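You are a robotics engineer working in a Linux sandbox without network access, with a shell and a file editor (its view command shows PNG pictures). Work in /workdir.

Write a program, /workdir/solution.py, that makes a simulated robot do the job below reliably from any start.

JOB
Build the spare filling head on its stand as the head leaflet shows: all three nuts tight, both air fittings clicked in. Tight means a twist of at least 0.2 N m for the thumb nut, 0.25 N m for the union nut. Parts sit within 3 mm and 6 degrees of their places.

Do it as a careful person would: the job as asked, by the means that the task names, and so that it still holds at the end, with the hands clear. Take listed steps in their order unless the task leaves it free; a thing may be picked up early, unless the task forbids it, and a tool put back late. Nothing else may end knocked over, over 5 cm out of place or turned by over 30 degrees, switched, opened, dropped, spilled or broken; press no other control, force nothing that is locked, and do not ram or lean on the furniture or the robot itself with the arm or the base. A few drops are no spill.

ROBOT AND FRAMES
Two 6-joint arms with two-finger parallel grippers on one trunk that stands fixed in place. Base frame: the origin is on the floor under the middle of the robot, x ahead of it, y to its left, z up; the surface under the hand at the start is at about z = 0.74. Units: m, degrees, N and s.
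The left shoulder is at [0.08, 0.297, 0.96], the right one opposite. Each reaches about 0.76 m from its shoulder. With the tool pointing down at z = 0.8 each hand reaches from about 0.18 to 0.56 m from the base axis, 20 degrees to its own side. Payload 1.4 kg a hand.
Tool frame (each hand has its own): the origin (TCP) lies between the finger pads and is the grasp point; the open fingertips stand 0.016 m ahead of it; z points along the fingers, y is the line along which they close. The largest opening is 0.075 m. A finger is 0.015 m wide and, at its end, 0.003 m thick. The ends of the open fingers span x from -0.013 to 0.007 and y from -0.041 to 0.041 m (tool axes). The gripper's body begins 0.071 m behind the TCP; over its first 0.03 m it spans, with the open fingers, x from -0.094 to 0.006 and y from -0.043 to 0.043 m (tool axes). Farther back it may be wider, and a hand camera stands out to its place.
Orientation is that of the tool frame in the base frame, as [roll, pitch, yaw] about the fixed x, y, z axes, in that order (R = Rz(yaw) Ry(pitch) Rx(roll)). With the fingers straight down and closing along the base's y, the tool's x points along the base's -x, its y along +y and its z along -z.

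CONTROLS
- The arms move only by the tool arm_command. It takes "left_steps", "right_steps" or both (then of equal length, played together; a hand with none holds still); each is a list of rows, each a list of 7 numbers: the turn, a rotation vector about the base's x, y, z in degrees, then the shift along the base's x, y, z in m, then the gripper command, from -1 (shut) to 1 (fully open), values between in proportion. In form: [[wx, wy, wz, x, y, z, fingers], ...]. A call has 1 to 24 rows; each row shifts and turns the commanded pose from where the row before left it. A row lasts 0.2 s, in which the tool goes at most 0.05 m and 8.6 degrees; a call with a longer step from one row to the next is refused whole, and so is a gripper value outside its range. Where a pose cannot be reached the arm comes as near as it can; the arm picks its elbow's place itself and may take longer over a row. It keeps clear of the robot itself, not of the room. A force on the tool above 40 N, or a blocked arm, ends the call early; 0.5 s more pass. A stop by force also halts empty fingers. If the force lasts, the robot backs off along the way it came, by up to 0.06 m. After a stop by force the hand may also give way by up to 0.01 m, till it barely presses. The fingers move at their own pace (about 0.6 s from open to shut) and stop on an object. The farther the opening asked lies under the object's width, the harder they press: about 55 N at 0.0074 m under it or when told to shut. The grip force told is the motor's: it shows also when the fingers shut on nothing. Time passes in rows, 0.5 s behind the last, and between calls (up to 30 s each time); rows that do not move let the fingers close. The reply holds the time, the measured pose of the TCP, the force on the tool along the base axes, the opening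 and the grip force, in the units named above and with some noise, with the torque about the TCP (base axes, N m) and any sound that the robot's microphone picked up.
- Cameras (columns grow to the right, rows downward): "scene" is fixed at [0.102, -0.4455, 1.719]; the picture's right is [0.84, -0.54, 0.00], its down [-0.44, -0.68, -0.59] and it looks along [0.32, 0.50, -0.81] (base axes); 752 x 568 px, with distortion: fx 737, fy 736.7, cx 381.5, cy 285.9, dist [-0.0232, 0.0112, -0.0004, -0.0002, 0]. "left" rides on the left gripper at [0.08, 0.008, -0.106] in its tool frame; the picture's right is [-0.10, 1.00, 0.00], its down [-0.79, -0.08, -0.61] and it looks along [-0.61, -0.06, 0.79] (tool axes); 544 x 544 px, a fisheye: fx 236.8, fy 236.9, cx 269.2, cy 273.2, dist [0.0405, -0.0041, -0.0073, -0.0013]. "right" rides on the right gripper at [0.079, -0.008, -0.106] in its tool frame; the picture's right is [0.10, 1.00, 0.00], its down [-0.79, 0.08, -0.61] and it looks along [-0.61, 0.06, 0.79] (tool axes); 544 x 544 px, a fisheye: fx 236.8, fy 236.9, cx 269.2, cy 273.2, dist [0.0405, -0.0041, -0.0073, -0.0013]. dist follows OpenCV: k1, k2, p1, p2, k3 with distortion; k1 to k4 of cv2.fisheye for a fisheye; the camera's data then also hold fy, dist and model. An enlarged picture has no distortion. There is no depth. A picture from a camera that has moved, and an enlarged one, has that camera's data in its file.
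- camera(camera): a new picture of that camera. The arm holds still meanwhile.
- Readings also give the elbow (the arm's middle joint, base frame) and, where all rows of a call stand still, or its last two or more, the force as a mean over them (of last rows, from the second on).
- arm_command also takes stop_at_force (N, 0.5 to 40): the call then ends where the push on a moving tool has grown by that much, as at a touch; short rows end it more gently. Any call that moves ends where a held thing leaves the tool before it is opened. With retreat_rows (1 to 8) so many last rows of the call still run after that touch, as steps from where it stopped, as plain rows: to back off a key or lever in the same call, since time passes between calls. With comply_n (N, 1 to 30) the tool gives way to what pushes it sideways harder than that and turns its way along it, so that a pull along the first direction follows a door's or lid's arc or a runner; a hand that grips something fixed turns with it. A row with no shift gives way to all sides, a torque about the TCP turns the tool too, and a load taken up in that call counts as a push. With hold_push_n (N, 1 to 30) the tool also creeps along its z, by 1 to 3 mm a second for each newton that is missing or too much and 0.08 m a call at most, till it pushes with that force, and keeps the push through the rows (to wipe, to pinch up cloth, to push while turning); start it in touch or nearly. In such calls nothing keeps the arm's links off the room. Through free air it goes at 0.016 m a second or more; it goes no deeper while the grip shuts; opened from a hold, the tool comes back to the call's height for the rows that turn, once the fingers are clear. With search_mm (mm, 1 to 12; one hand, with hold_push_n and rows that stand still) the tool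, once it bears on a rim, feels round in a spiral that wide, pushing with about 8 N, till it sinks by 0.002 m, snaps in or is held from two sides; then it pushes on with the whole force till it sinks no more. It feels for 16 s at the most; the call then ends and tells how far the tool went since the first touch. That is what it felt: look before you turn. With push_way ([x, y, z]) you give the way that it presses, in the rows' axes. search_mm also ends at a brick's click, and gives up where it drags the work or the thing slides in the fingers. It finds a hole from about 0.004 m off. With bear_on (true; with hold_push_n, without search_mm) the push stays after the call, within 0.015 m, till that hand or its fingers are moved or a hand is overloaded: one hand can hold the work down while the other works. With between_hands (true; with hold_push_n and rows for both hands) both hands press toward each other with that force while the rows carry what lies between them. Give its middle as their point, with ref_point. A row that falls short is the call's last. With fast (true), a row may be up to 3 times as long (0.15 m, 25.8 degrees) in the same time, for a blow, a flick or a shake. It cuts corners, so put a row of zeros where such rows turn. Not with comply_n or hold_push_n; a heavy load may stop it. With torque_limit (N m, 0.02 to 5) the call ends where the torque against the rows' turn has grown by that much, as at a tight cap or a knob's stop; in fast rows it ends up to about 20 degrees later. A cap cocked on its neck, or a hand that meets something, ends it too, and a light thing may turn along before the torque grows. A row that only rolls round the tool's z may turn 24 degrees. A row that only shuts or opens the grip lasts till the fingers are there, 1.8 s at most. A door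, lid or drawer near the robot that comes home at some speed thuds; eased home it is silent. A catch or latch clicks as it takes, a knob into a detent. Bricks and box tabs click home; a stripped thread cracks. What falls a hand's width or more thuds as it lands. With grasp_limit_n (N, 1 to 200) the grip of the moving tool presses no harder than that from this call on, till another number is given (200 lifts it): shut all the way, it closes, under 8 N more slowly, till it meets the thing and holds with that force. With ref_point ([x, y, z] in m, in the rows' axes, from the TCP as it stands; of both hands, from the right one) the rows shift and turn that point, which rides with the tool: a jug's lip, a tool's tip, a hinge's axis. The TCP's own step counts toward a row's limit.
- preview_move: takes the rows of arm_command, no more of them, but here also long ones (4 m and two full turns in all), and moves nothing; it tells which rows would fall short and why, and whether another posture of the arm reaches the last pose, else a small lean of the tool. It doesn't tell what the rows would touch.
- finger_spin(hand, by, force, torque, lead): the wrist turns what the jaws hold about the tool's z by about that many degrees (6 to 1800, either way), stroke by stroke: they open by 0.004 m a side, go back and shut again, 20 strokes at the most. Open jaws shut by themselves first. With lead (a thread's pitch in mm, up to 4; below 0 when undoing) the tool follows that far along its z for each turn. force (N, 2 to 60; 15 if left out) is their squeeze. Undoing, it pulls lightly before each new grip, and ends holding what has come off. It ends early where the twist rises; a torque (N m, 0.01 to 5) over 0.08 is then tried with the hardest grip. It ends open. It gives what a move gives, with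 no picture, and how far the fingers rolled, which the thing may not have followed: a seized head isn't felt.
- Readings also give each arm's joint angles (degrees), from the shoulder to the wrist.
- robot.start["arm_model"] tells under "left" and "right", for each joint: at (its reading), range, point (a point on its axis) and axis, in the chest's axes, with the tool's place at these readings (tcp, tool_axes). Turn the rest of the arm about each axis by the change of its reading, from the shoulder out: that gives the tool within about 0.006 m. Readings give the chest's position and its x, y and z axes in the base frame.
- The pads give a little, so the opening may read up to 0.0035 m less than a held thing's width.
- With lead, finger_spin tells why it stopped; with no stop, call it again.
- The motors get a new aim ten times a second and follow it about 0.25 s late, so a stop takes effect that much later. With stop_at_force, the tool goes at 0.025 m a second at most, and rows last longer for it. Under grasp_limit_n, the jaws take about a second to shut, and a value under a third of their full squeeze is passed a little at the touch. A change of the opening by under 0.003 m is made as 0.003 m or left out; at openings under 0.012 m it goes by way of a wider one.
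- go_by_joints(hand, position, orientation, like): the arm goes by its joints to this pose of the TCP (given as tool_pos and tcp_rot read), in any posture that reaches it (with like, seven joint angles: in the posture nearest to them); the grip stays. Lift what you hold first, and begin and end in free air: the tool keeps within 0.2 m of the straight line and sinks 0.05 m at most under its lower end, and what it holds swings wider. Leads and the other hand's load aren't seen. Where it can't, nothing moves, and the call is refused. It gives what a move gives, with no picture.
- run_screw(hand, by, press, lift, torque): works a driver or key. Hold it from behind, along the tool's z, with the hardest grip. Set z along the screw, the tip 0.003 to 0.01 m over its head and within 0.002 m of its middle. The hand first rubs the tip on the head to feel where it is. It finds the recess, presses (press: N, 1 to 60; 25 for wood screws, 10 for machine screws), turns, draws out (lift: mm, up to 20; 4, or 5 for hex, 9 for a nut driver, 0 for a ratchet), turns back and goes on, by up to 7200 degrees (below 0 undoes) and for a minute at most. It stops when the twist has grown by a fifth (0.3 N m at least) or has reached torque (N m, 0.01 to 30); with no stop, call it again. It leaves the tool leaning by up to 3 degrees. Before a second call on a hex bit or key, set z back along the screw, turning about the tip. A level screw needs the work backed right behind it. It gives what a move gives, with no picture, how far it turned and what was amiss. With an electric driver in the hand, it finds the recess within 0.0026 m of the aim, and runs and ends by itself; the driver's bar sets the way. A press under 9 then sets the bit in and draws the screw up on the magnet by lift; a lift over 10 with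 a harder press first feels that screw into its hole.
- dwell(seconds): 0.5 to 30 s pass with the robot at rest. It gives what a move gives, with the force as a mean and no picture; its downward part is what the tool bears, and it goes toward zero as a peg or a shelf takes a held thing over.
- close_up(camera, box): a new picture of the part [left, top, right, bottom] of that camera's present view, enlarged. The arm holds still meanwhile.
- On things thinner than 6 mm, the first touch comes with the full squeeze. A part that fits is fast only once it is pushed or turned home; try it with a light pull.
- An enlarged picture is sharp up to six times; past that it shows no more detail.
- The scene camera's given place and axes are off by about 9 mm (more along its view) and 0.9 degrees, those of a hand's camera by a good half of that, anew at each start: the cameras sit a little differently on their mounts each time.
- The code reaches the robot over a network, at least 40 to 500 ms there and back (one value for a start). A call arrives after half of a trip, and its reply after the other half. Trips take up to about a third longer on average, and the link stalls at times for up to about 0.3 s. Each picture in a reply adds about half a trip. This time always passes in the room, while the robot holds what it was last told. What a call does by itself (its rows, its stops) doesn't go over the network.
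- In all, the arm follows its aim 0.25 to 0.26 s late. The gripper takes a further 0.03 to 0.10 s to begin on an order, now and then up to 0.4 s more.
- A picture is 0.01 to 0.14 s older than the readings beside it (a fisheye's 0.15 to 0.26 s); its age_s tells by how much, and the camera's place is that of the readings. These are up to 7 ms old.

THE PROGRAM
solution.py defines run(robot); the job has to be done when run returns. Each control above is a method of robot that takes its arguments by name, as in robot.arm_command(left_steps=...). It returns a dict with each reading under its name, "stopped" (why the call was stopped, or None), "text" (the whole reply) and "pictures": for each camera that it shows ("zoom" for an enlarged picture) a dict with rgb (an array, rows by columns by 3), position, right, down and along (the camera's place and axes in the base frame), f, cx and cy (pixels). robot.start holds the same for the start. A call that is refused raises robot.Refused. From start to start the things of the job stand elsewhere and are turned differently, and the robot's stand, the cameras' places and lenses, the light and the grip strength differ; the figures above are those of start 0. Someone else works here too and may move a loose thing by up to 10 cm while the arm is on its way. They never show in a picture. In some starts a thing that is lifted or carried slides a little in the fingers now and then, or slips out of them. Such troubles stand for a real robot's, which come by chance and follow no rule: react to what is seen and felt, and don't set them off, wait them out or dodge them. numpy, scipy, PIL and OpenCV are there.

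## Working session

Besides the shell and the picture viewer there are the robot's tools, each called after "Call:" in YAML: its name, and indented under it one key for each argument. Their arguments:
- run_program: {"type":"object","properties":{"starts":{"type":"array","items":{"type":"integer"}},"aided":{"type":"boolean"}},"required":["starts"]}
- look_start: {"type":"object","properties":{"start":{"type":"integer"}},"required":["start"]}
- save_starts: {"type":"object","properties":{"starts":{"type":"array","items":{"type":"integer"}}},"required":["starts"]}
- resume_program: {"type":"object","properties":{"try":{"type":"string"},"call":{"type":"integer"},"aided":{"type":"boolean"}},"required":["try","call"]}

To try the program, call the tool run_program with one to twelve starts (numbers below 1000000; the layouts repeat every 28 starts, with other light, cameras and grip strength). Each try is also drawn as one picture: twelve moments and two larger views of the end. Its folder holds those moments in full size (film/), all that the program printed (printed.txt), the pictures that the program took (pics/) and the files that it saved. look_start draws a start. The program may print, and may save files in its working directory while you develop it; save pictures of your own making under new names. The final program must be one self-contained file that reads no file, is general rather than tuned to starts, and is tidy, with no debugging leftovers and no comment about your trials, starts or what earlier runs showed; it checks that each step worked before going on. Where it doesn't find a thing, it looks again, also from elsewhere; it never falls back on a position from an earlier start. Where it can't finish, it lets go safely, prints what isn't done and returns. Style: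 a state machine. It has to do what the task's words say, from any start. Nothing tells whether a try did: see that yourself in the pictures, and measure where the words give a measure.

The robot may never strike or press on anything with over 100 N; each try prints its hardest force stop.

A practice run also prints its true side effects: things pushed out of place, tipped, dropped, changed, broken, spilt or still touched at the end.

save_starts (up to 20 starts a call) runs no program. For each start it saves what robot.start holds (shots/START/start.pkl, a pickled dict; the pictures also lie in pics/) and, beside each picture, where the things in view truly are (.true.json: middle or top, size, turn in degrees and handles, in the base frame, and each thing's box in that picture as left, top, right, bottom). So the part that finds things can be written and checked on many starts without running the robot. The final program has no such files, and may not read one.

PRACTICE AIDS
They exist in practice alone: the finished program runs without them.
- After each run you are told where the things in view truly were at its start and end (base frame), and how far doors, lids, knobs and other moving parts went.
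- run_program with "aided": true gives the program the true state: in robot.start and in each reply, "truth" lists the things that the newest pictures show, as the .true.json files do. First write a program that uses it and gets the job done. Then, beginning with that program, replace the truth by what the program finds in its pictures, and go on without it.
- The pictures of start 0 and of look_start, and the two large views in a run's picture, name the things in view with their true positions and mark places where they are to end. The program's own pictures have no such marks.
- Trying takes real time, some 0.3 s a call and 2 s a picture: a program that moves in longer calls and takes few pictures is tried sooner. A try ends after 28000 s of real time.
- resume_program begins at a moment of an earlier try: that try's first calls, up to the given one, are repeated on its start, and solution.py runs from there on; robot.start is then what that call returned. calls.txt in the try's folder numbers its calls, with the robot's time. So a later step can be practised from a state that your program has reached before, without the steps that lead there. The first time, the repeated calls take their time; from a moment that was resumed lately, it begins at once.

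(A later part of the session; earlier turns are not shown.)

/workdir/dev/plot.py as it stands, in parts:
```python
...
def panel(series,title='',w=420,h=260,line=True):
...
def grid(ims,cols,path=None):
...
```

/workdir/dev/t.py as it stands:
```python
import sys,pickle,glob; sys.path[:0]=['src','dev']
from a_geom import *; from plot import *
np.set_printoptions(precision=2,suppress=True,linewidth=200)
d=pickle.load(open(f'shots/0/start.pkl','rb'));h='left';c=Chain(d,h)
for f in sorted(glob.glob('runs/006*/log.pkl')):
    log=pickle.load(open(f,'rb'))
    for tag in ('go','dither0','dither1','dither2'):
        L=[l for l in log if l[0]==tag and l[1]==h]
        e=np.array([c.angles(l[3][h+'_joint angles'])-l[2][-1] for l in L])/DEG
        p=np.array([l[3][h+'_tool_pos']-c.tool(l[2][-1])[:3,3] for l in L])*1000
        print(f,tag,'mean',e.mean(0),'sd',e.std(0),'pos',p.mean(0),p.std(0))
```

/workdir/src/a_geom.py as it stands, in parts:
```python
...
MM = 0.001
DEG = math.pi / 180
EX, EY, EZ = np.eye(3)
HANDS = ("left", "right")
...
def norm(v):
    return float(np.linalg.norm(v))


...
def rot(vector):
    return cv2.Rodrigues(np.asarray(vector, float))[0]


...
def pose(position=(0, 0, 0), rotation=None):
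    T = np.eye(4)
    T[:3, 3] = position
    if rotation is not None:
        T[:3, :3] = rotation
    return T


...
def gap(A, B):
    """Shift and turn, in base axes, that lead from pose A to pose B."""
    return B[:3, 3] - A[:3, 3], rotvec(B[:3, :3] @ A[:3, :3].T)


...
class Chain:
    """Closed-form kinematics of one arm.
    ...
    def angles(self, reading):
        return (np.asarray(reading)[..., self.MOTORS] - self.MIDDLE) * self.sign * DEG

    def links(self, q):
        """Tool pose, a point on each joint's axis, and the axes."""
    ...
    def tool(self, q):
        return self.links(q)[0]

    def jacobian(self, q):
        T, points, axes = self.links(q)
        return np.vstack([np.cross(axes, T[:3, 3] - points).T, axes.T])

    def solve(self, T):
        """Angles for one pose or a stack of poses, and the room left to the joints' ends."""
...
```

Call:
run_program:
  starts: [0,1,2,3]
  aided: true

```text
start 0: the program ran to its end; ended at 484 s after 205 calls; force stops 0; side effects: none; picture: runs/006_start0/film.png
truly, at the start (base frame, m): drip dish middle [0.557, -0.096, 0.749], turned 171.0 degrees; buffer middle [0.402, 0.273, 0.746], turned -84.0 degrees; buffer middle [0.493, 0.273, 0.746], turned 1.0 degrees; carrier plate middle [0.313, 0.089, 0.748], turned -92.0 degrees; valve body middle [0.429, -0.318, 0.779], turned 57.0 degrees; nozzle liner middle [0.53, 0.497, 0.791], turned -167.0 degrees; valve stem middle [0.285, 0.477, 0.789], turned -171.0 degrees; valve spring middle [0.448, -0.021, 0.753], turned -109.0 degrees; valve gasket middle [0.355, -0.17, 0.75], turned -90.0 degrees; air cylinder middle [0.547, -0.222, 0.764], turned 103.0 degrees; cap gripper middle [0.585, 0.17, 0.78], turned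 -110.0 degrees; photo eye middle [0.382, 0.212, 0.763], turned -123.0 degrees; thumb nut middle [0.42, 0.085, 0.75], turned -170.0 degrees; thumb nut middle [0.436, 0.173, 0.75], turned -118.0 degrees; union nut middle [0.621, -0.345, 0.757], turned -31.0 degrees; blue air fitting middle [0.431, 0.22, 0.748], turned -166.0 degrees
truly, at the end (base frame, m): drip dish middle [0.557, -0.096, 0.749], turned 171.0 degrees; buffer middle [0.402, 0.273, 0.746], turned -84.0 degrees; buffer middle [0.493, 0.273, 0.746], turned 1.0 degrees; carrier plate middle [0.313, 0.089, 0.748], turned -92.0 degrees; valve body middle [0.429, -0.318, 0.779], turned 57.0 degrees; nozzle liner middle [0.53, 0.497, 0.791], turned -167.0 degrees; valve stem middle [0.285, 0.477, 0.789], turned -171.0 degrees; valve spring middle [0.448, -0.021, 0.753], turned -109.0 degrees; valve gasket middle [0.355, -0.17, 0.75], turned -90.0 degrees; air cylinder middle [0.547, -0.222, 0.764], turned 103.0 degrees; cap gripper middle [0.585, 0.17, 0.78], turned -110.0 degrees; photo eye middle [0.382, 0.212, 0.763], turned -123.0 degrees; thumb nut middle [0.42, 0.085, 0.75], turned -170.0 degrees; thumb nut middle [0.436, 0.173, 0.75], turned -118.0 degrees; union nut middle [0.621, -0.345, 0.757], turned -31.0 degrees; blue air fitting middle [0.431, 0.22, 0.748], turned -166.0 degrees

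start 1: the program ran to its end; ended at 475 s after 202 calls; force stops 0; side effects: none; picture: runs/006_start1/film.png
truly, at the start (base frame, m): drip dish middle [0.667, -0.241, 0.749], turned -132.0 degrees; buffer middle [0.386, 0.291, 0.746], turned 138.0 degrees; buffer middle [0.527, 0.132, 0.746], turned 126.0 degrees; carrier plate middle [0.3, 0.138, 0.748], turned -93.0 degrees; valve body middle [0.511, -0.062, 0.779], turned -102.0 degrees; nozzle liner middle [0.258, 0.449, 0.791], turned 55.0 degrees; valve stem middle [0.253, 0.376, 0.789], turned -173.0 degrees; valve spring middle [0.268, -0.035, 0.753], turned 121.0 degrees; valve gasket middle [0.31, -0.167, 0.75], turned -88.0 degrees; air cylinder middle [0.39, 0.113, 0.764], turned -76.0 degrees; cap gripper middle [0.531, 0.259, 0.78], turned 31.0 degrees; photo eye middle [0.283, 0.33, 0.763], turned -100.0 degrees; thumb nut middle [0.532, 0.05, 0.75], turned -142.0 degrees; thumb nut middle [0.377, -0.138, 0.75], turned 52.0 degrees; union nut middle [0.382, -0.029, 0.757], turned 1.0 degrees; blue air fitting middle [0.459, 0.196, 0.756], turned 5.0 degrees
truly, at the end (base frame, m): drip dish middle [0.667, -0.241, 0.749], turned -132.0 degrees; buffer middle [0.386, 0.291, 0.746], turned 138.0 degrees; buffer middle [0.527, 0.132, 0.746], turned 126.0 degrees; carrier plate middle [0.3, 0.138, 0.748], turned -93.0 degrees; valve body middle [0.511, -0.062, 0.779], turned -102.0 degrees; nozzle liner middle [0.258, 0.449, 0.791], turned 55.0 degrees; valve stem middle [0.253, 0.376, 0.789], turned -173.0 degrees; valve spring middle [0.268, -0.035, 0.753], turned 121.0 degrees; valve gasket middle [0.31, -0.167, 0.75], turned -88.0 degrees; air cylinder middle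 [0.39, 0.113, 0.764], turned -76.0 degrees; cap gripper middle [0.531, 0.259, 0.78], turned 31.0 degrees; photo eye middle [0.283, 0.33, 0.763], turned -100.0 degrees; thumb nut middle [0.532, 0.05, 0.75], turned -142.0 degrees; thumb nut middle [0.377, -0.138, 0.75], turned 52.0 degrees; union nut middle [0.382, -0.029, 0.757], turned 1.0 degrees; blue air fitting middle [0.459, 0.196, 0.756], turned 5.0 degrees

start 2: the program ran to its end; ended at 484 s after 204 calls; force stops 0; side effects: none; picture: runs/006_start2/film.png
truly, at the start (base frame, m): drip dish middle [0.419, -0.406, 0.749], turned -159.0 degrees; buffer middle [0.6, 0.143, 0.746], turned 97.0 degrees; buffer middle [0.399, -0.139, 0.746], turned -122.0 degrees; carrier plate middle [0.329, 0.033, 0.748], turned -78.0 degrees; valve body middle [0.584, -0.139, 0.779], turned -78.0 degrees; nozzle liner middle [0.445, 0.402, 0.791], turned 59.0 degrees; valve stem middle [0.294, 0.248, 0.789], turned 38.0 degrees; valve spring middle [0.59, -0.442, 0.753], turned 133.0 degrees; valve gasket middle [0.352, -0.274, 0.75], turned -94.0 degrees; air cylinder middle [0.497, -0.167, 0.764], turned -99.0 degrees; cap gripper middle [0.445, 0.132, 0.78], turned 78.0 degrees; photo eye middle [0.585, 0.202, 0.763], turned -89.0 degrees; thumb nut middle [0.445, -0.01, 0.75], turned -74.0 degrees; thumb nut middle [0.421, -0.261, 0.75], turned -76.0 degrees; union nut middle [0.6, -0.263, 0.757], turned 153.0 degrees; blue air fitting middle [0.508, 0.0, 0.756], turned 0.0 degrees
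truly, at the end (base frame, m): drip dish middle [0.419, -0.406, 0.749], turned -159.0 degrees; buffer middle [0.6, 0.143, 0.746], turned 97.0 degrees; buffer middle [0.399, -0.139, 0.746], turned -122.0 degrees; carrier plate middle [0.329, 0.033, 0.748], turned -78.0 degrees; valve body middle [0.584, -0.139, 0.779], turned -78.0 degrees; nozzle liner middle [0.445, 0.402, 0.791], turned 59.0 degrees; valve stem middle [0.294, 0.248, 0.789], turned 38.0 degrees; valve spring middle [0.59, -0.442, 0.753], turned 133.0 degrees; valve gasket middle [0.352, -0.274, 0.75], turned -94.0 degrees; air cylinder middle [0.497, -0.167, 0.764], turned -99.0 degrees; cap gripper middle [0.445, 0.132, 0.78], turned 78.0 degrees; photo eye middle [0.585, 0.202, 0.763], turned -89.0 degrees; thumb nut middle [0.445, -0.01, 0.75], turned -74.0 degrees; thumb nut middle [0.421, -0.261, 0.75], turned -76.0 degrees; union nut middle [0.6, -0.263, 0.757], turned 153.0 degrees; blue air fitting middle [0.508, 0.0, 0.756], turned 0.0 degrees

start 3: the program ran to its end; ended at 485 s after 193 calls; force stops 0; side effects: none; picture: runs/006_start3/film.png
truly, at the start (base frame, m): drip dish middle [0.406, -0.171, 0.749], turned 102.0 degrees; buffer middle [0.382, 0.273, 0.746], turned 81.0 degrees; buffer middle [0.351, -0.083, 0.746], turned 70.0 degrees; carrier plate middle [0.247, 0.159, 0.748], turned -89.0 degrees; valve body middle [0.541, -0.265, 0.779], turned 11.0 degrees; nozzle liner middle [0.645, 0.401, 0.791], turned -176.0 degrees; valve stem middle [0.567, 0.078, 0.789], turned -77.0 degrees; valve spring middle [0.385, 0.0, 0.753], turned -174.0 degrees; valve gasket middle [0.305, -0.17, 0.75], turned -90.0 degrees; air cylinder middle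 [0.543, -0.085, 0.764], turned 99.0 degrees; cap gripper middle [0.528, 0.287, 0.78], turned 114.0 degrees; photo eye middle [0.326, 0.266, 0.763], turned -176.0 degrees; thumb nut middle [0.546, 0.168, 0.75], turned -167.0 degrees; thumb nut middle [0.41, -0.282, 0.75], turned -107.0 degrees; union nut middle [0.451, -0.063, 0.757], turned -82.0 degrees; blue air fitting middle [0.369, 0.076, 0.748], turned -21.0 degrees
truly, at the end (base frame, m): drip dish middle [0.406, -0.171, 0.749], turned 102.0 degrees; buffer middle [0.382, 0.273, 0.746], turned 81.0 degrees; buffer middle [0.351, -0.083, 0.746], turned 70.0 degrees; carrier plate middle [0.247, 0.159, 0.748], turned -89.0 degrees; valve body middle [0.541, -0.265, 0.779], turned 11.0 degrees; nozzle liner middle [0.645, 0.401, 0.791], turned -176.0 degrees; valve stem middle [0.567, 0.078, 0.789], turned -77.0 degrees; valve spring middle [0.385, 0.0, 0.753], turned -174.0 degrees; valve gasket middle [0.305, -0.17, 0.75], turned -90.0 degrees; air cylinder middle [0.543, -0.085, 0.764], turned 99.0 degrees; cap gripper middle [0.528, 0.287, 0.78], turned 114.0 degrees; photo eye middle [0.326, 0.266, 0.763], turned -176.0 degrees; thumb nut middle [0.546, 0.168, 0.75], turned -167.0 degrees; thumb nut middle [0.41, -0.282, 0.75], turned -107.0 degrees; union nut middle [0.451, -0.063, 0.757], turned -82.0 degrees; blue air fitting middle [0.369, 0.076, 0.748], turned -21.0 degrees
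```

```bash
cd /workdir; ls -l --time-style=full-iso runs/006*/{solution.py,log.pkl}; python3 dev/t.py; df -h /workdir
```

```text
-rw-r--r-- 1 agent agent 71723904 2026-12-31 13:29:54.984714297 +0000 runs/006_start0/log.pkl
-rw-r--r-- 1 agent agent     8675 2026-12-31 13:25:17.783290486 +0000 runs/006_start0/solution.py
-rw-r--r-- 1 agent agent 71722433 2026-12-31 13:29:46.828713953 +0000 runs/006_start1/log.pkl
-rw-r--r-- 1 agent agent     8675 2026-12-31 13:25:18.425413755 +0000 runs/006_start1/solution.py
-rw-r--r-- 1 agent agent 71722372 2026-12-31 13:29:48.240714013 +0000 runs/006_start2/log.pkl
-rw-r--r-- 1 agent agent     8675 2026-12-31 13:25:18.762911886 +0000 runs/006_start2/solution.py
-rw-r--r-- 1 agent agent 71717199 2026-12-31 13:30:00.000714509 +0000 runs/006_start3/log.pkl
-rw-r--r-- 1 agent agent     8675 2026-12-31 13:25:17.632628298 +0000 runs/006_start3/solution.py
runs/006_start0/log.pkl go mean [-4.41 -1.37 -1.    0.94  4.82 36.78] sd [ 7.84  8.78 11.48  6.46  3.84 13.46] pos [ 6.89 12.68 25.9 ] [ 8.29 29.87  9.02]
runs/006_start0/log.pkl dither0 mean [-5.4   0.16 -4.32  3.07  5.55 40.88] sd [2.07 6.32 8.96 5.91 2.17 1.43] pos [ 4.45  9.39 24.1 ] [1.33 1.09 2.  ]
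runs/006_start0/log.pkl dither1 mean [-1.58 -3.02  0.69  1.48  5.52 36.47] sd [ 9.42  7.13  8.88  5.34  3.55 15.36] pos [ 3.6  26.92 22.88] [ 1.81 51.44  2.6 ]
runs/006_start0/log.pkl dither2 mean [-3.69 -5.43  5.76 -3.65  3.74 42.5 ] sd [ 2.9   7.58 11.86  6.58  3.84  1.94] pos [ 5.   10.   22.26] [3.65 1.1  2.12]
runs/006_start1/log.pkl go mean [-7.    0.82 -4.57  3.49  5.83 35.66] sd [ 9.05  8.46 10.97  5.79  4.11 14.41] pos [ 4.4   1.75 27.85] [ 8.2  29.54  8.49]
runs/006_start1/log.pkl dither0 mean [-6.92  1.64 -6.39  4.53  5.94 40.83] sd [ 2.18  7.51 10.49  6.41  2.8   1.64] pos [ 1.64 -2.45 26.41] [3.94 4.21 3.05]
runs/006_start1/log.pkl dither1 mean [-4.88  0.49 -4.83  4.82  7.07 34.92] sd [ 9.49  6.42  7.79  3.57  1.66 14.98] pos [ 2.12 14.96 25.55] [ 4.27 50.79  4.66]
runs/006_start1/log.pkl dither2 mean [-5.65 -3.32  1.25 -0.44  4.07 41.98] sd [ 3.25  7.88 11.67  6.22  3.88  2.62] pos [ 2.39 -2.24 25.19] [5.46 4.28 3.27]
runs/006_start2/log.pkl go mean [29.55 -0.78 -3.63  8.88  1.3   5.33] sd [10.   12.08 11.33  6.54  5.62  9.72] pos [ 15.43 178.17  25.77] [11.36 40.82  5.3 ]
runs/006_start2/log.pkl dither0 mean [28.37 -0.06 -7.88 14.24  0.57  2.8 ] sd [ 5.08 10.29 12.45  4.53  3.84  7.11] pos [ 11.53 186.58  25.96] [10.56  8.71  3.9 ]
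runs/006_start2/log.pkl dither1 mean [27.68 -8.74  5.41  5.45  2.23  0.72] sd [5.21 6.47 9.67 3.18 5.93 8.12] pos [ 13.65 188.87  25.37] [10.04  1.61  4.18]
runs/006_start2/log.pkl dither2 mean [33.27 -3.05 -2.41 10.    2.33  8.03] sd [3.02 5.96 6.34 3.66 5.34 5.07] pos [ 14.99 190.3   24.93] [10.75  1.71  2.42]
runs/006_start3/log.pkl go mean [-4.12  2.04 -9.65  8.55  1.01 13.46] sd [4.47 4.8  4.48 2.15 2.28 6.03] pos [-5.45 -6.18 34.51] [10.06  4.38  7.9 ]
runs/006_start3/log.pkl dither0 mean [-3.46 -0.24 -7.58  8.16  1.15 15.08] sd [1.05 4.31 5.45 1.99 1.1  0.85] pos [-8.52 -5.12 33.39] [7.74 3.26 1.87]
runs/006_start3/log.pkl dither1 mean [-3.29  1.62 -9.5   8.44  0.59 15.37] sd [0.61 2.89 3.94 1.83 0.9  0.91] pos [-6.26 -6.04 33.84] [7.13 3.31 3.05]
runs/006_start3/log.pkl dither2 mean [-3.08  1.75 -9.66  8.67  0.63 15.51] sd [0.89 2.14 2.32 0.99 0.91 0.97] pos [-7.53 -5.82 32.61] [4.27 3.15 1.98]
Filesystem      Size  Used Avail Use% Mounted on
/dev/vda        252G  1.9G   80G   3% /
```

```bash
cd /workdir; cat > dev/t.py <<'EOF'
import sys,pickle,glob; sys.path[:0]=['src','dev']
from a_geom import *; from plot import *
np.set_printoptions(precision=1,suppress=True,linewidth=200)
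d=pickle.load(open(f'shots/0/start.pkl','rb'));C={h:Chain(d,h) for h in HANDS}
std=set(d)|{'left_mean force','right_mean force'}
for f in sorted(glob.glob('runs/006*/log.pkl')):
    log=pickle.load(open(f,'rb')); print(f); prev={h:np.zeros(3) for h in HANDS}
    for i,l in enumerate(log):
        if not isinstance(l[2],np.ndarray): continue
        h=l[1];c=C[h]
        ex={k:v for k,v in l[3].items() if k not in std and 'allow' not in k}
        p=(l[3][h+'_tool_pos']-c.tool(l[2][-1])[:3,3])*1000
        if ex or i<2 or norm(p-prev[h])>30: print(i,l[0],h,len(l[2]),'q',l[2][-1]/DEG,'qm',c.angles(l[3][h+'_joint angles'])/DEG,p,ex,l[3]['t'])
        prev[h]=p
        if i>45: break
EOF
python3 dev/t.py | cut -c1-420
```

```text
runs/006_start0/log.pkl
0 go left 27 q [  0. -65.  55.  75.   0.   0.] qm [ -1.9 -47.3  41.7  77.5  -0.5  -2.5] [23.4 -6.6 43.8] {'left hand out of reach, approached as far as the arm can': "row 1 (row 1: the arm would meet the robot's body; short by 0.008 m and 1.0 degrees)"} 5.3
1 go right 33 q [  0. -65.  55.  75.   0.   0.] qm [ -4.4 -48.1  42.4  77.7  -0.9  -4.8] [ 19.8 -13.5  41.8] {'right hand out of reach, approached as far as the arm can': "row 1 (row 1: the arm would meet the robot's body; short by 0.007 m and 1.0 degrees)"} 11.6
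40 go left 25 q [-39.   24.1 -25.6  79.8  -9.7   0.5] qm [-13.4   9.8 -12.2  86.6  -1.2  -8.8] [  3.2 181.5  21.7] {} 37.9
41 dither1 left 13 q [-39.   24.1 -25.6  79.8  -9.7   0.5] qm [-13.4  10.5 -12.4  86.5  -1.2  -8.8] [  5.2 181.2  19.3] {'left hand out of reach, approached as far as the arm can': 'row 2 (row 2: joint 4 at its end (1 is at the shoulder); short by 0.02 m and 2.0 degrees)'} 38.9
43 go left 28 q [ -1.6   1.7   5.9  80.2  -7.2 -53.6] qm [ -8.9  10.4 -10.6  86.6  -1.1 -13. ] [19.4  6.2 22.1] {} 41.3
44 dither2 left 24 q [ -1.6   1.7   5.9  80.2  -7.2 -53.6] qm [ -8.6   9.6  -9.7  86.6  -1.  -13.4] [15.7  8.2 22.7] {'left hand out of reach, approached as far as the arm can': 'row 3 (row 3: joint 4 at its end (1 is at the shoulder); short by 0.011 m and 2.0 degrees)'} 42.5
runs/006_start1/log.pkl
0 go left 33 q [  0. -65.  55.  75.   0.   0.] qm [ -5.6 -48.4  42.4  77.4   0.7  -6.1] [ 21.1 -12.   42. ] {'left hand out of reach, approached as far as the arm can': "row 1 (row 1: the arm would meet the robot's body; short by 0.006 m and 1.0 degrees)"} 6.2
1 go right 43 q [  0. -65.  55.  75.   0.   0.] qm [  8.2 -49.5  42.4  77.8  -0.9   8.7] [18.6 17.1 43.4] {'right hand out of reach, approached as far as the arm can': "row 10 (row 10: the arm would meet the robot's body; short by 0.005 m and 1.0 degrees)"} 14.4
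40 go left 25 q [-39.   24.1 -25.6  79.8  -9.7   0.5] qm [-15.4  11.  -13.6  86.7  -1.9  -9.5] [  5.1 168.1  22.3] {} 42.7
41 dither1 left 13 q [-39.   24.1 -25.6  79.8  -9.7   0.5] qm [-15.5  11.7 -13.8  86.9  -2.1  -9.4] [  5.3 166.9  19.8] {'left hand out of reach, approached as far as the arm can': 'row 2 (row 2: joint 4 at its end (1 is at the shoulder); short by 0.019 m and 2.0 degrees)'} 43.7
43 go left 28 q [ -1.6   1.7   5.9  80.2  -7.2 -53.6] qm [-11.4  10.8 -11.5  87.   -2.  -14.3] [ 17.7 -10.   24.6] {} 46.3
44 dither2 left 24 q [ -1.6   1.7   5.9  80.2  -7.2 -53.6] qm [-10.9   9.8 -10.2  87.   -2.1 -14.9] [12.9 -7.3 24.3] {'left hand out of reach, approached as far as the arm can': 'row 3 (row 3: joint 4 at its end (1 is at the shoulder); short by 0.011 m and 2.0 degrees)'} 47.7
runs/006_start2/log.pkl
0 go left 35 q [  0. -65.  55.  75.   0.   0.] qm [  7.4 -49.3  43.2  77.5   0.1   7.3] [17.3 17.7 39.1] {'left hand out of reach, approached as far as the arm can': "row 3 (row 3: the arm would meet the robot's body; short by 0.007 m and 1.0 degrees)"} 6.7
1 go right 33 q [  0. -65.  55.  75.   0.   0.] qm [  5.2 -48.3  42.3  77.6   0.1   5.3] [20.5 13.1 42.4] {'right hand out of reach, approached as far as the arm can': "row 1 (row 1: the arm would meet the robot's body; short by 0.008 m and 1.0 degrees)"} 12.9
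40 go left 25 q [-39.   24.1 -25.6  79.8  -9.7   0.5] qm [-13.7  10.  -12.2  86.4   1.2  -6.2] [  5.4 188.5  20.7] {} 43.2
41 dither1 left 13 q [-39.   24.1 -25.6  79.8  -9.7   0.5] qm [-13.7  10.6 -12.3  86.4   1.1  -5.9] [  6.7 187.9  18.1] {'left hand out of reach, approached as far as the arm can': 'row 2 (row 2: joint 4 at its end (1 is at the shoulder); short by 0.017 m and 2.0 degrees)'} 44.3
runs/006_start3/log.pkl
0 go left 36 q [  0. -65.  55.  75.   0.   0.] qm [ -6.5 -49.1  42.1  77.8  -0.7  -6.9] [ 19.3 -17.7  43.9] {'left hand out of reach, approached as far as the arm can': "row 4 (row 4: the arm would meet the robot's body; short by 0.007 m and 1.0 degrees)"} 7.1
1 go right 43 q [  0. -65.  55.  75.   0.   0.] qm [  8.  -49.6  42.2  77.8  -0.7   8.1] [19.  17.1 44.2] {'right hand out of reach, approached as far as the arm can': "row 10 (row 10: the arm would meet the robot's body; short by 0.004 m and 0.0 degrees)"} 15.6
40 go left 18 q [ -1.6   1.7   5.9  80.2  -7.2 -53.6] qm [ -5.4   7.1  -7.   86.8  -7.6 -36.4] [  9.7 -10.4  29.2] {'left hand out of reach, approached as far as the arm can': 'row 11 (row 11: joint 4 at its end (1 is at the shoulder); short by 0.003 m and 3.0 degrees)'} 53.4
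41 dither1 left 13 q [ -1.6   1.7   5.9  80.2  -7.2 -53.6] qm [ -5.1   7.7  -7.5  86.8  -8.  -37.1] [ 12.4 -11.   28.9] {'left hand out of reach, approached as far as the arm can': 'row 2 (row 2: joint 4 at its end (1 is at the shoulder); short by 0.016 m and 2.0 degrees)'} 54.6
```

```bash
cd /workdir; cat > dev/exp_head.py <<'EOF'
import pickle
class X:
    def __init__(s,robot):
        s.robot=robot; s.last=robot.start; s.log=[]
        st=pickle.load(open('/workdir/shots/0/start.pkl','rb'))
        s.C={h:Chain(st,h) for h in HANDS}
        s.cmd={h:s.rd(h) for h in HANDS}; s.g={h:1 for h in HANDS}
    def rd(s,h): return pose(s.last[h+'_tool_pos'],Rotation.from_euler('xyz',s.last[h+'_tcp_rot'],degrees=True).as_matrix())
    def sync(s,h):
        s.cmd[h]=s.rd(h)
        s.last=s.robot.go_by_joints(hand=h,position=s.last[h+'_tool_pos'],orientation=s.last[h+'_tcp_rot'],like=s.last[h+'_joint angles'])
        s.log.append(('sync',h,s.C[h].solve(s.cmd[h])[0][None],{k:v for k,v in s.last.items() if k not in('text','truth')}))
    def go(s,h,qs,tag,g=None,**kw):
        rows=[]
        if g is not None: s.g[h]=g
        for q in qs:
            T=s.C[h].tool(q); d,w=gap(s.cmd[h],T); s.cmd[h]=T
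            if norm(d)<1e-7 and norm(w)<1e-7: d=w=np.zeros(3)
            rows.append([*(w/DEG),*d,s.g[h]])
        for i in range(0,len(rows),24):
            s.last=s.robot.arm_command(**{h+'_steps':np.array(rows[i:i+24]).tolist()},**kw)
            bad=[v for k,v in s.last.items() if 'out of reach' in k] or s.last['stopped']
            if bad: break
        s.log.append((tag,h,np.array(qs),{k:v for k,v in s.last.items() if k not in('text','truth')}))
        if bad:
            print('STOP',tag,bad)
            if s.last['stopped']: s.cmd[h]=s.rd(h)
            else: s.sync(h)
    def move(s,h,q1,tag='go',g=None):
        if np.shape(q1)==(4,4): q1=s.C[h].solve(q1)[0]
        q0=s.C[h].solve(s.cmd[h])[0]
        n=int(np.abs(q1-q0).sum()/(6*DEG))+2
        n=max(n,int(np.abs(q1-q0)[:3].max()/(3.5*DEG))+2)
        s.go(h,[q0+(q1-q0)*t for t in np.linspace(0,1,n+1)[1:]]+[q1]*2,tag,g)
        return q1
    def pic(s,cam,box=None,tag='pic'):
        r=s.robot.camera(camera=cam) if box is None else s.robot.close_up(camera=cam,box=[int(b) for b in box])
        p=list(r['pictures'].values())[0]
        s.log.append((tag,cam,p,{k:v for k,v in s.last.items() if k not in('text','truth','pictures')}))
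    def save(s): pickle.dump(s.log,open('log.pkl','wb'))
def run(robot):
    x=X(robot)
    try: main(x)
    finally: x.save()
EOF
cat src/a_geom.py dev/exp_head.py > solution.py; cat >> solution.py <<'EOF'
def main(x):
    rng=np.random.default_rng(1)
    x.move('left',np.array([0,-40,35,75,0,0])*DEG)
    h='right';c=x.C[h]
    x.move(h,pose([0.3,-0.25,1.0],rot(EY*170*DEG)))
    x.sync(h); print(x.last['text'])
    band=np.array([0.5,2.0,-1.3,-1.5,-1.3,1.3])*DEG
    alt=lambda e: np.array(e)*(-1)**np.arange(len(e))
    envs=[alt(np.r_[0.8,np.linspace(1.7,0.4,21),0,0]),alt(np.r_[0.8,np.linspace(1.7,0.4,9),0]),alt(np.r_[np.linspace(1.2,0.3,10),0]),
          np.r_[np.repeat(alt(np.linspace(1.2,0.3,11)),2),0,0]]
    n=0
    while n<32:
        p=np.array([rng.uniform(0.42,0.55),rng.uniform(-0.12,0.05),rng.uniform(0.90,0.97)])
        T=pose(p,rot(EZ*rng.uniform(0,60)*DEG)@rot(EY*(180-rng.uniform(5,40))*DEG))
        q,room=c.solve(T)
        if room<6*DEG: continue
        x.move(h,q); k=n%4; n+=1
        x.go(h,[q+band*e for e in envs[k]],f'dither{k}')
    for tilt in (0,30):
        R=rot(EZ*25*DEG)@rot(EY*(180-tilt)*DEG)
        x.move(h,pose([0.45,-0.13,0.9],R),g=-1)
        x.move(h,pose([0.45,-0.13,0.83],R))
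        for z in [0.78,0.76,0.755,0.75,0.745,0.74,0.73,0.72,0.71,0.70,0.68,0.70,0.72,0.74,0.76,0.78]:
            q=x.move(h,pose([0.45,-0.13,z],R),'press')
            x.go(h,[q+band*e for e in np.r_[envs[2],0,0]],'pressd')
        x.move(h,pose([0.45,-0.13,0.9],R))
EOF
cat > dev/t.py <<'EOF'
import sys,pickle,glob; sys.path[:0]=['src','dev']
from a_geom import *; from plot import *
np.set_printoptions(precision=2,suppress=True,linewidth=250)
d=pickle.load(open(f'shots/0/start.pkl','rb'));h='right';c=Chain(d,h)
for f in sorted(glob.glob('runs/007*/log.pkl')):
    log=pickle.load(open(f,'rb'))
    for tag in ('sync','go','dither0','dither1','dither2','dither3'):
        L=[l for l in log if l[0]==tag and l[1]==h]
        dt=[log[i][3]['t']-log[i-1][3]['t'] for i,l in enumerate(log) if l[0]==tag and l[1]==h]
        e=np.array([c.angles(l[3][h+'_joint angles'])-l[2][-1] for l in L])/DEG
        p=np.array([l[3][h+'_tool_pos']-c.tool(l[2][-1])[:3,3] for l in L])*1000
        print(tag,'mean',e.mean(0),'sd',e.std(0),'pos',p.mean(0),p.std(0),np.mean(dt).round(1))
    np.set_printoptions(precision=1)
    for l in log:
        if l[0].startswith('pressd'):
            print(l[0],round(c.tool(l[2][-1])[2,3],3),np.array(l[3][h+'_tool_pos'])*1000,(l[2][-1]-c.angles(l[3][h+'_joint angles']))/DEG,np.array(l[3].get(h+'_mean force')),l[3][h+'_moment'])
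EOF
```

```text
(no output)
```

Call:
run_program:
  starts: [0]
  aided: true

```text
start 0: the program crashed; ended at 411 s after 130 calls; force stops 2, the hardest at 43 N; side effects: none; picture: runs/007_start0/film.png
truly, at the start (base frame, m): drip dish middle [0.557, -0.096, 0.749], turned 171.0 degrees; buffer middle [0.402, 0.273, 0.746], turned -84.0 degrees; buffer middle [0.493, 0.273, 0.746], turned 1.0 degrees; carrier plate middle [0.313, 0.089, 0.748], turned -92.0 degrees; valve body middle [0.429, -0.318, 0.779], turned 57.0 degrees; nozzle liner middle [0.53, 0.497, 0.791], turned -167.0 degrees; valve stem middle [0.285, 0.477, 0.789], turned -171.0 degrees; valve spring middle [0.448, -0.021, 0.753], turned -109.0 degrees; valve gasket middle [0.355, -0.17, 0.75], turned -90.0 degrees; air cylinder middle [0.547, -0.222, 0.764], turned 103.0 degrees; cap gripper middle [0.585, 0.17, 0.78], turned -110.0 degrees; photo eye middle [0.382, 0.212, 0.763], turned -123.0 degrees; thumb nut middle [0.42, 0.085, 0.75], turned -170.0 degrees; thumb nut middle [0.436, 0.173, 0.75], turned -118.0 degrees; union nut middle [0.621, -0.345, 0.757], turned -31.0 degrees; blue air fitting middle [0.431, 0.22, 0.748], turned -166.0 degrees
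truly, at the end (base frame, m): drip dish middle [0.557, -0.096, 0.749], turned 171.0 degrees; buffer middle [0.402, 0.273, 0.746], turned -84.0 degrees; buffer middle [0.493, 0.273, 0.746], turned 1.0 degrees; carrier plate middle [0.313, 0.089, 0.748], turned -92.0 degrees; valve body middle [0.429, -0.318, 0.779], turned 57.0 degrees; nozzle liner middle [0.53, 0.497, 0.791], turned -167.0 degrees; valve stem middle [0.285, 0.477, 0.789], turned -171.0 degrees; valve spring middle [0.448, -0.021, 0.753], turned -109.0 degrees; valve gasket middle [0.355, -0.17, 0.75], turned -90.0 degrees; air cylinder middle [0.547, -0.222, 0.764], turned 103.0 degrees; cap gripper middle [0.585, 0.17, 0.78], turned -110.0 degrees; photo eye middle [0.382, 0.212, 0.763], turned -123.0 degrees; thumb nut middle [0.42, 0.085, 0.75], turned -170.0 degrees; thumb nut middle [0.436, 0.173, 0.75], turned -118.0 degrees; union nut middle [0.621, -0.345, 0.757], turned -31.0 degrees; blue air fitting middle [0.431, 0.22, 0.748], turned -166.0 degrees
t: 9.7
left_tool_pos: [0.1864, 0.298, 1.0044]
left_tcp_rot: [-179.3, 18.7, -179.5]
left_wrist_force: [1.6, -2.4, 2.4]
left_moment: [-0.04, 0.11, 0.08]
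left_opening: 0.0749
left_grasp_force: 0.1
left_joint angles: [0.1, -39.4, 0.0, 124.2, 76.5, 89.5, 0.6]
left_elbow: [-0.088, 0.3001, 1.164]
right_tool_pos: [0.2996, -0.249, 0.9993]
right_tcp_rot: [179.5, 8.1, -179.3]
right_wrist_force: [0.7, 0.0, 0.3]
right_moment: [0.02, 0.01, 0.02]
right_opening: 0.0749
right_grasp_force: 0.0
right_joint angles: [10.8, -3.8, 0.0, 103.0, 72.7, 90.9, 10.0]
right_elbow: [0.0631, -0.2989, 1.223]
chest position: [-0.0002, 0.0, 0.9602]
chest axes: [[1.0, 0.0, 0.0], [0.0, 1.0, 0.0], [0.0, 0.0, 1.0]]
STOP pressd stopped in row 3 (right hand): the force on the tool passed its limit at 42 N (the readings are from after the stop); the commanded pose is now the measured one
STOP press stopped in row 6 (right hand): the force on the tool passed its limit at 43 N (the readings are from after the stop); the commanded pose is now the measured one
Traceback (most recent call last):
  File "solution.py", line 205, in run
    try: main(x)
         ~~~~^^^
  File "solution.py", line 231, in main
    x.go(h,[q+band*e for e in np.r_[envs[2],0,0]],'pressd')
    ~~~~^^^^^^^^^^^^^^^^^^^^^^^^^^^^^^^^^^^^^^^^^^^^^^^^^^^
  File "solution.py", line 183, in go
    s.last=s.robot.arm_command(**{h+'_steps':np.array(rows[i:i+24]).tolist()},**kw)
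           ~~~~~~~~~~~~~~~~~~~^^^^^^^^^^^^^^^^^^^^^^^^^^^^^^^^^^^^^^^^^^^^^^^^^^^^^
Refused: row 1 steps farther than a row can; nothing moved
```

```bash
cd /workdir; python3 dev/t.py
```

```text
sync mean [-0.15  0.04 -0.02  0.03  0.16 -0.14] sd [0. 0. 0. 0. 0. 0.] pos [ 0.  -0.1 -0.1] [0. 0. 0.] 0.8
go mean [ 0.05  0.2  -0.27  0.55 -0.05  0.06] sd [0.42 1.74 1.24 1.3  0.93 0.85] pos [-0.47 -0.01 -0.6 ] [ 3.4   3.72 11.  ] 4.2
dither0 mean [-0.05 -0.05 -0.1   0.47 -0.01  0.04] sd [0.18 0.48 0.45 0.3  0.3  0.12] pos [-0.96 -0.9   0.44] [2.06 1.12 4.07] 5.4
dither1 mean [ 0.08  0.36 -0.1   0.33  0.05  0.05] sd [0.23 0.55 0.31 0.5  0.4  0.26] pos [-1.36  0.26 -3.17] [1.68 1.57 4.66] 2.8
dither2 mean [-0.04  0.57 -0.3   0.18 -0.12  0.2 ] sd [0.28 0.73 0.36 0.71 0.5  0.37] pos [ 0.89 -0.01 -3.21] [1.81 2.28 4.98] 2.8
dither3 mean [ 0.11  0.57 -0.14  0.25 -0.07  0.11] sd [0.17 0.48 0.43 0.38 0.12 0.11] pos [-1.    0.33 -4.02] [0.76 1.28 2.92] 5.4
pressd 0.78 [ 449.6 -125.8  784.7] [-0.3  0.   1.2 -1.3 -0.5  0.2] [-3.  -0.8 -0. ] [0.0, -0.03, 0.02]
pressd 0.76 [ 452.1 -125.1  766.3] [-0.3  0.2  1.2 -0.9 -0.4  0.1] [0.8 1.3 0.4] [-0.02, 0.02, -0.02]
pressd 0.755 [ 452.1 -125.5  761.6] [-0.3  0.5  0.9 -0.8 -0.3 -0. ] [0.4 0.5 0.6] [0.0, 0.0, 0.0]
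pressd 0.75 [ 450.6 -126.8  755.9] [-0.2  0.2  1.1 -1.3 -0.3 -0.1] [-3.  -0.7  1.1] [0.02, -0.08, 0.03]
pressd 0.745 [ 450.8 -126.7  755.6] [-0.2  0.8  1.2 -1.9 -0.3 -0.2] [-0.5  0.3  3.4] [0.03, 0.03, -0.02]
pressd 0.74 [ 451.  -126.5  755.5] [-0.2  1.4  1.3 -2.6 -0.4 -0.2] [-1.5  0.2  5. ] [-0.05, -0.07, -0.02]
pressd 0.73 [ 450.9 -126.7  754.9] [-0.2  2.5  1.5 -3.9 -0.4 -0.3] [-5.  -1.1  8.2] [-0.02, -0.03, -0.01]
pressd 0.72 [ 451.1 -126.7  754.6] [-0.2  3.2  2.3 -5.8 -0.4 -0.3] [ 1.2  1.6 12.9] [-0.03, 0.0, 0.02]
pressd 0.71 [ 450.9 -126.6  753.9] [-0.2  4.3  2.4 -7.2 -0.5 -0.3] [-2.8 -0.9 16. ] [0.02, -0.11, 0.02]
pressd 0.7 [ 450.9 -126.4  753.3] [-0.2  5.5  2.5 -8.6 -0.5 -0.4] [-4.3 -1.5 19.6] [0.03, -0.11, -0.04]
pressd 0.68 [ 451.2 -126.5  752.6] [ -0.1   7.5   3.1 -11.8  -0.5  -0.4] [-0.8  0.2 26.9] [0.0, -0.12, -0.02]
pressd 0.7 [ 450.8 -126.5  753.5] [-0.1  5.6  2.3 -8.4 -0.5 -0.4] [-5.6 -2.  19. ] [0.03, -0.11, -0.01]
pressd 0.72 [ 450.9 -126.3  754.4] [-0.1  3.1  2.5 -6.  -0.5 -0.3] [-0.6  0.3 12.8] [0.02, -0.08, 0.01]
pressd 0.74 [ 450.9 -126.6  755.5] [-0.1  0.9  2.2 -3.4 -0.5 -0.3] [2.6 1.8 6.4] [-0.01, 0.02, 0.01]
pressd 0.76 [ 450.3 -126.9  756.8] [-0.1 -0.9  0.8 -0.1 -0.5 -0.4] [ 4.1  2.2 -0.9] [0.01, 0.03, 0.0]
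pressd 0.78 [ 447.8 -129.1  769.2] [-0.  -1.7  0.4  0.3 -0.4 -0.3] [ 3.   1.2 -1.4] [0.03, -0.03, -0.03]
pressd 0.78 [ 451.8 -128.5  783.2] [-0.1  0.1  0.7 -0.7  0.2 -0.6] [-0.6  0.2  0.6] [0.0, -0.04, -0.04]
pressd 0.76 [ 450.4 -129.   762.6] [-0.1  0.2  0.6 -1.   0.3 -0.6] [ 0.1 -0.1  0.1] [-0.01, 0.02, -0.1]
pressd 0.755 [ 450.6 -129.5  756.6] [-0.   0.1  0.6 -1.1  0.1 -0.5] [-0.8  0.8  1.1] [-0.01, -0.04, -0.06]
pressd 0.75 [ 450.5 -129.3  756.2] [-0.   0.8  0.7 -1.8  0.1 -0.5] [-1.3 -0.3  5. ] [-0.01, 0.05, -0.05]
pressd 0.745 [ 450.2 -129.3  756.1] [-0.   1.7  0.7 -2.8  0.  -0.6] [-4.7 -1.6  7.6] [0.01, 0.02, -0.1]
pressd 0.74 [ 450.2 -129.4  755.8] [ 0.1  2.4  0.9 -3.6 -0.1 -0.5] [-6.3 -2.1 11.5] [-0.04, 0.04, -0.02]
pressd 0.73 [ 450.2 -129.3  755.1] [ 0.1  4.1  0.9 -5.4 -0.2 -0.6] [-8.7 -3.7 17.7] [-0.06, 0.04, -0.01]
pressd 0.72 [ 450.2 -128.9  754.3] [-0.   5.8  0.9 -7.  -0.2 -0.6] [-12.8  -5.6  26.1] [-0.06, 0.12, 0.03]
pressd 0.71 [ 450.3 -128.5  756.2] [-0.   7.8  0.8 -9.  -0.2 -0.6] None [-0.02, 0.04, 0.04]
```

```bash
cd /workdir; cat >> src/a_geom.py <<'EOF'

    def read(self, reply, hand):
        """Best estimate of the angles from a reply's joint, tool and elbow readings."""
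        q = self.angles(reply[hand + "_joint angles"])
        R = Rotation.from_euler("xyz", reply[hand + "_tcp_rot"], degrees=True).as_matrix()
        T, points, axes = self.links(q)
        elbow = np.cross(axes, points[2] - points).T * [1, 1, 0, 0, 0, 0]
        A = np.vstack([self.jacobian(q), elbow, np.eye(6)])
        b = np.concatenate([*gap(T, pose(reply[hand + "_tool_pos"], R)),
                            reply[hand + "_elbow"] - points[2], np.zeros(6)])
        weight = 1 / np.repeat([0.1 * MM, 0.05 * DEG, 0.3 * MM, 0.04 * DEG], [3, 3, 3, 6])
        return q + np.linalg.lstsq(A * weight[:, None], b * weight, rcond=None)[0]
EOF
cat src/a_geom.py dev/exp_head.py > solution.py; cat >> solution.py <<'EOF'
def main(x):
    rng=np.random.default_rng(1)
    x.move('left',np.array([0,-40,35,75,0,0])*DEG)
    h='right';c=x.C[h]
    x.move(h,pose([0.3,-0.25,1.0],rot(EY*170*DEG)))
    q0=x.move(h,pose([0.5,-0.05,0.95],rot(EZ*25*DEG)@rot(EY*155*DEG)))
    band=np.array([0.6,2.0,1.3,1.7,1.3,1.3])*DEG
    for js in ([0,3,5],[1,4],[2]):
        for i in range(50):
            q=c.read(x.last,h); A=np.zeros(6)
            for j in js:
                sg=rng.choice([-1,1]) if abs(q[j]-q0[j])<2*DEG else -np.sign(q[j]-q0[j])
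                A[j]=sg*band[j]*rng.uniform(0.6,2.3)
            x.go(h,[q,q+A,q],'pulse')
    for sg in ([1,1,-1,-1,-1,1],[-1,1,1,-1,1,-1],[1,1,-1,1,1,1]):
        x.move(h,q0)
        for i in range(14):
            q=q0+rng.uniform(-.3,.3,6)*DEG; B=band*np.array(sg)
            x.go(h,[q+B*e for e in (0,-1,-2,-2,-1,0,0.5,1,1)],'re')
EOF
cat > dev/t.py <<'EOF'
import sys,pickle,glob; sys.path[:0]=['src','dev']
from a_geom import *; from plot import *
np.set_printoptions(precision=2,suppress=True,linewidth=250)
d=pickle.load(open(f'shots/0/start.pkl','rb'));h='right';c=Chain(d,h)
S=[[] for j in range(6)]
for f in sorted(glob.glob('runs/008*/log.pkl')):
    log=pickle.load(open(f,'rb'))
    A=[];D=[];E=[];P=[]
    for i,l in enumerate(log):
        if l[0]=='pulse':
            A.append(l[2][1]-l[2][0]);D.append(c.read(l[3],h)-c.read(log[i-1][3],h))
        if l[0]=='re': E.append(c.read(l[3],h)-l[2][0]); P.append(l[3][h+'_tool_pos']-c.tool(l[2][0])[:3,3])
    A=np.array(A)/DEG;D=np.array(D)/DEG;E=np.array(E).reshape(3,-1,6)[:,1:]/DEG;P=np.array(P).reshape(3,-1,3)[:,1:]*1000
    print(f)
    for k in range(3): print(E[k].mean(0),E[k].std(0),P[k].std(0))
    for j in range(6): S[j].append((A[:,j],D[:,j]))
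grid([panel(S[j],f'j{j}',line=False) for j in range(6)],3,'dev/p.png')
EOF
```

```text
(no output)
```

Call:
run_program:
  starts: [0,3]
  aided: true

```text
start 0: the program ran to its end; ended at 295 s after 199 calls; force stops 0; side effects: none; picture: runs/008_start0/film.png
truly, at the start (base frame, m): drip dish middle [0.557, -0.096, 0.749], turned 171.0 degrees; buffer middle [0.402, 0.273, 0.746], turned -84.0 degrees; buffer middle [0.493, 0.273, 0.746], turned 1.0 degrees; carrier plate middle [0.313, 0.089, 0.748], turned -92.0 degrees; valve body middle [0.429, -0.318, 0.779], turned 57.0 degrees; nozzle liner middle [0.53, 0.497, 0.791], turned -167.0 degrees; valve stem middle [0.285, 0.477, 0.789], turned -171.0 degrees; valve spring middle [0.448, -0.021, 0.753], turned -109.0 degrees; valve gasket middle [0.355, -0.17, 0.75], turned -90.0 degrees; air cylinder middle [0.547, -0.222, 0.764], turned 103.0 degrees; cap gripper middle [0.585, 0.17, 0.78], turned -110.0 degrees; photo eye middle [0.382, 0.212, 0.763], turned -123.0 degrees; thumb nut middle [0.42, 0.085, 0.75], turned -170.0 degrees; thumb nut middle [0.436, 0.173, 0.75], turned -118.0 degrees; union nut middle [0.621, -0.345, 0.757], turned -31.0 degrees; blue air fitting middle [0.431, 0.22, 0.748], turned -166.0 degrees
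truly, at the end (base frame, m): drip dish middle [0.557, -0.096, 0.749], turned 171.0 degrees; buffer middle [0.402, 0.273, 0.746], turned -84.0 degrees; buffer middle [0.493, 0.273, 0.746], turned 1.0 degrees; carrier plate middle [0.313, 0.089, 0.748], turned -92.0 degrees; valve body middle [0.429, -0.318, 0.779], turned 57.0 degrees; nozzle liner middle [0.53, 0.497, 0.791], turned -167.0 degrees; valve stem middle [0.285, 0.477, 0.789], turned -171.0 degrees; valve spring middle [0.448, -0.021, 0.753], turned -109.0 degrees; valve gasket middle [0.355, -0.17, 0.75], turned -90.0 degrees; air cylinder middle [0.547, -0.222, 0.764], turned 103.0 degrees; cap gripper middle [0.585, 0.17, 0.78], turned -110.0 degrees; photo eye middle [0.382, 0.212, 0.763], turned -123.0 degrees; thumb nut middle [0.42, 0.085, 0.75], turned -170.0 degrees; thumb nut middle [0.436, 0.173, 0.75], turned -118.0 degrees; union nut middle [0.621, -0.345, 0.757], turned -31.0 degrees; blue air fitting middle [0.431, 0.22, 0.748], turned -166.0 degrees

start 3: the program ran to its end; ended at 340 s after 200 calls; force stops 0; side effects: none; picture: runs/008_start3/film.png
truly, at the start (base frame, m): drip dish middle [0.406, -0.171, 0.749], turned 102.0 degrees; buffer middle [0.382, 0.273, 0.746], turned 81.0 degrees; buffer middle [0.351, -0.083, 0.746], turned 70.0 degrees; carrier plate middle [0.247, 0.159, 0.748], turned -89.0 degrees; valve body middle [0.541, -0.265, 0.779], turned 11.0 degrees; nozzle liner middle [0.645, 0.401, 0.791], turned -176.0 degrees; valve stem middle [0.567, 0.078, 0.789], turned -77.0 degrees; valve spring middle [0.385, 0.0, 0.753], turned -174.0 degrees; valve gasket middle [0.305, -0.17, 0.75], turned -90.0 degrees; air cylinder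 middle [0.543, -0.085, 0.764], turned 99.0 degrees; cap gripper middle [0.528, 0.287, 0.78], turned 114.0 degrees; photo eye middle [0.326, 0.266, 0.763], turned -176.0 degrees; thumb nut middle [0.546, 0.168, 0.75], turned -167.0 degrees; thumb nut middle [0.41, -0.282, 0.75], turned -107.0 degrees; union nut middle [0.451, -0.063, 0.757], turned -82.0 degrees; blue air fitting middle [0.369, 0.076, 0.748], turned -21.0 degrees
truly, at the end (base frame, m): drip dish middle [0.406, -0.171, 0.749], turned 102.0 degrees; buffer middle [0.382, 0.273, 0.746], turned 81.0 degrees; buffer middle [0.351, -0.083, 0.746], turned 70.0 degrees; carrier plate middle [0.247, 0.159, 0.748], turned -89.0 degrees; valve body middle [0.541, -0.265, 0.779], turned 11.0 degrees; nozzle liner middle [0.645, 0.401, 0.791], turned -176.0 degrees; valve stem middle [0.567, 0.078, 0.789], turned -77.0 degrees; valve spring middle [0.385, 0.0, 0.753], turned -174.0 degrees; valve gasket middle [0.305, -0.17, 0.75], turned -90.0 degrees; air cylinder middle [0.543, -0.085, 0.764], turned 99.0 degrees; cap gripper middle [0.528, 0.287, 0.78], turned 114.0 degrees; photo eye middle [0.326, 0.266, 0.763], turned -176.0 degrees; thumb nut middle [0.546, 0.168, 0.75], turned -167.0 degrees; thumb nut middle [0.41, -0.282, 0.75], turned -107.0 degrees; union nut middle [0.451, -0.063, 0.757], turned -82.0 degrees; blue air fitting middle [0.369, 0.076, 0.748], turned -21.0 degrees
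```

```bash
cd /workdir; python3 dev/t.py
```

```text
runs/008_start0/log.pkl
[ 0.22  0.68 -0.35 -0.13 -0.35  0.44] [0.09 0.21 0.32 0.2  0.14 0.14] [0.41 0.56 0.55]
[-0.05  0.5   0.7  -0.45  0.23 -0.44] [0.11 0.3  0.44 0.36 0.12 0.14] [0.86 0.66 0.99]
[0.2  0.22 0.41 0.16 0.25 0.32] [0.08 0.28 0.46 0.28 0.11 0.08] [1.04 0.61 1.3 ]
runs/008_start3/log.pkl
[ 0.19  0.66 -0.45 -0.03 -0.17  0.49] [0.04 0.22 0.37 0.3  0.08 0.14] [0.69 0.52 0.71]
[-0.15  0.72  0.08  0.03  0.19 -0.62] [0.07 0.19 0.26 0.27 0.1  0.13] [0.48 0.59 1.15]
[ 0.29  0.78 -0.66  0.73  0.03  0.65] [0.05 0.19 0.23 0.18 0.07 0.08] [0.39 0.53 0.7 ]
```

View /workdir/dev/p.png

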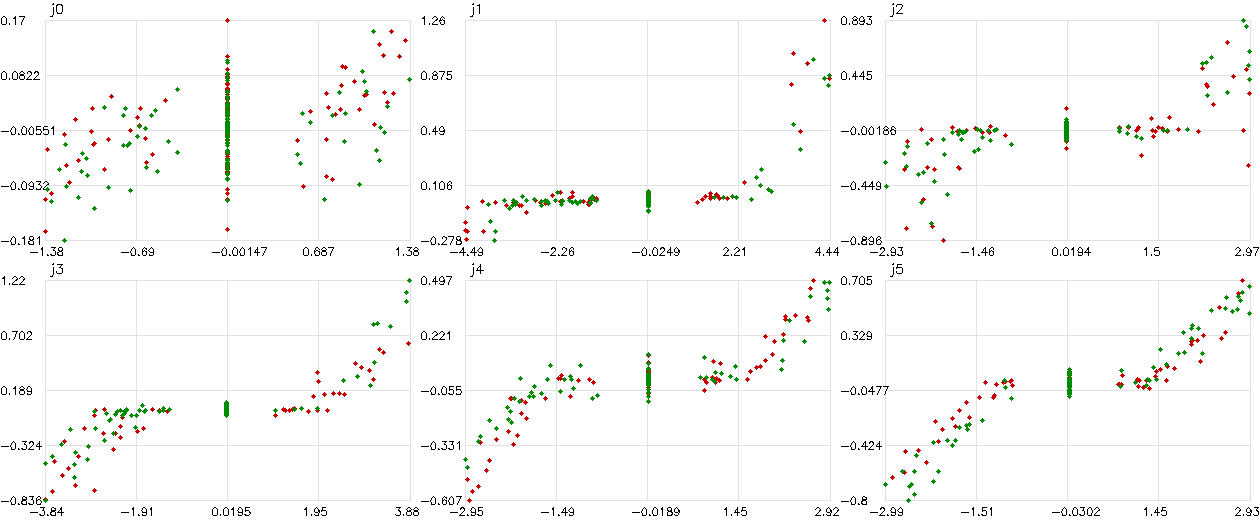

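```bash
cd /workdir; cat > dev/t.py <<'EOF'
import sys,pickle,glob; sys.path[:0]=['src','dev']
from a_geom import *; from plot import *
log=pickle.load(open('runs/006_start0/log.pkl','rb'))
F=[l for l in log if l[0]=='fing']; Cc=[l for l in log if l[0]=='cal']
print([l[3][l[1]+'_opening'] for l in F])
grid([F[0][2]['rgb'],F[2][2]['rgb'],F[3][2]['rgb'],Cc[3][2]['rgb'],Cc[8][2]['rgb'],Cc[35][2]['rgb']],3,'dev/p.png')
EOF
python3 dev/t.py
```

```text
[0.0749, 0.05, 0.0248, 0.0, 0.0749, 0.0749, 0.05, 0.0248, 0.0, 0.0749]
```

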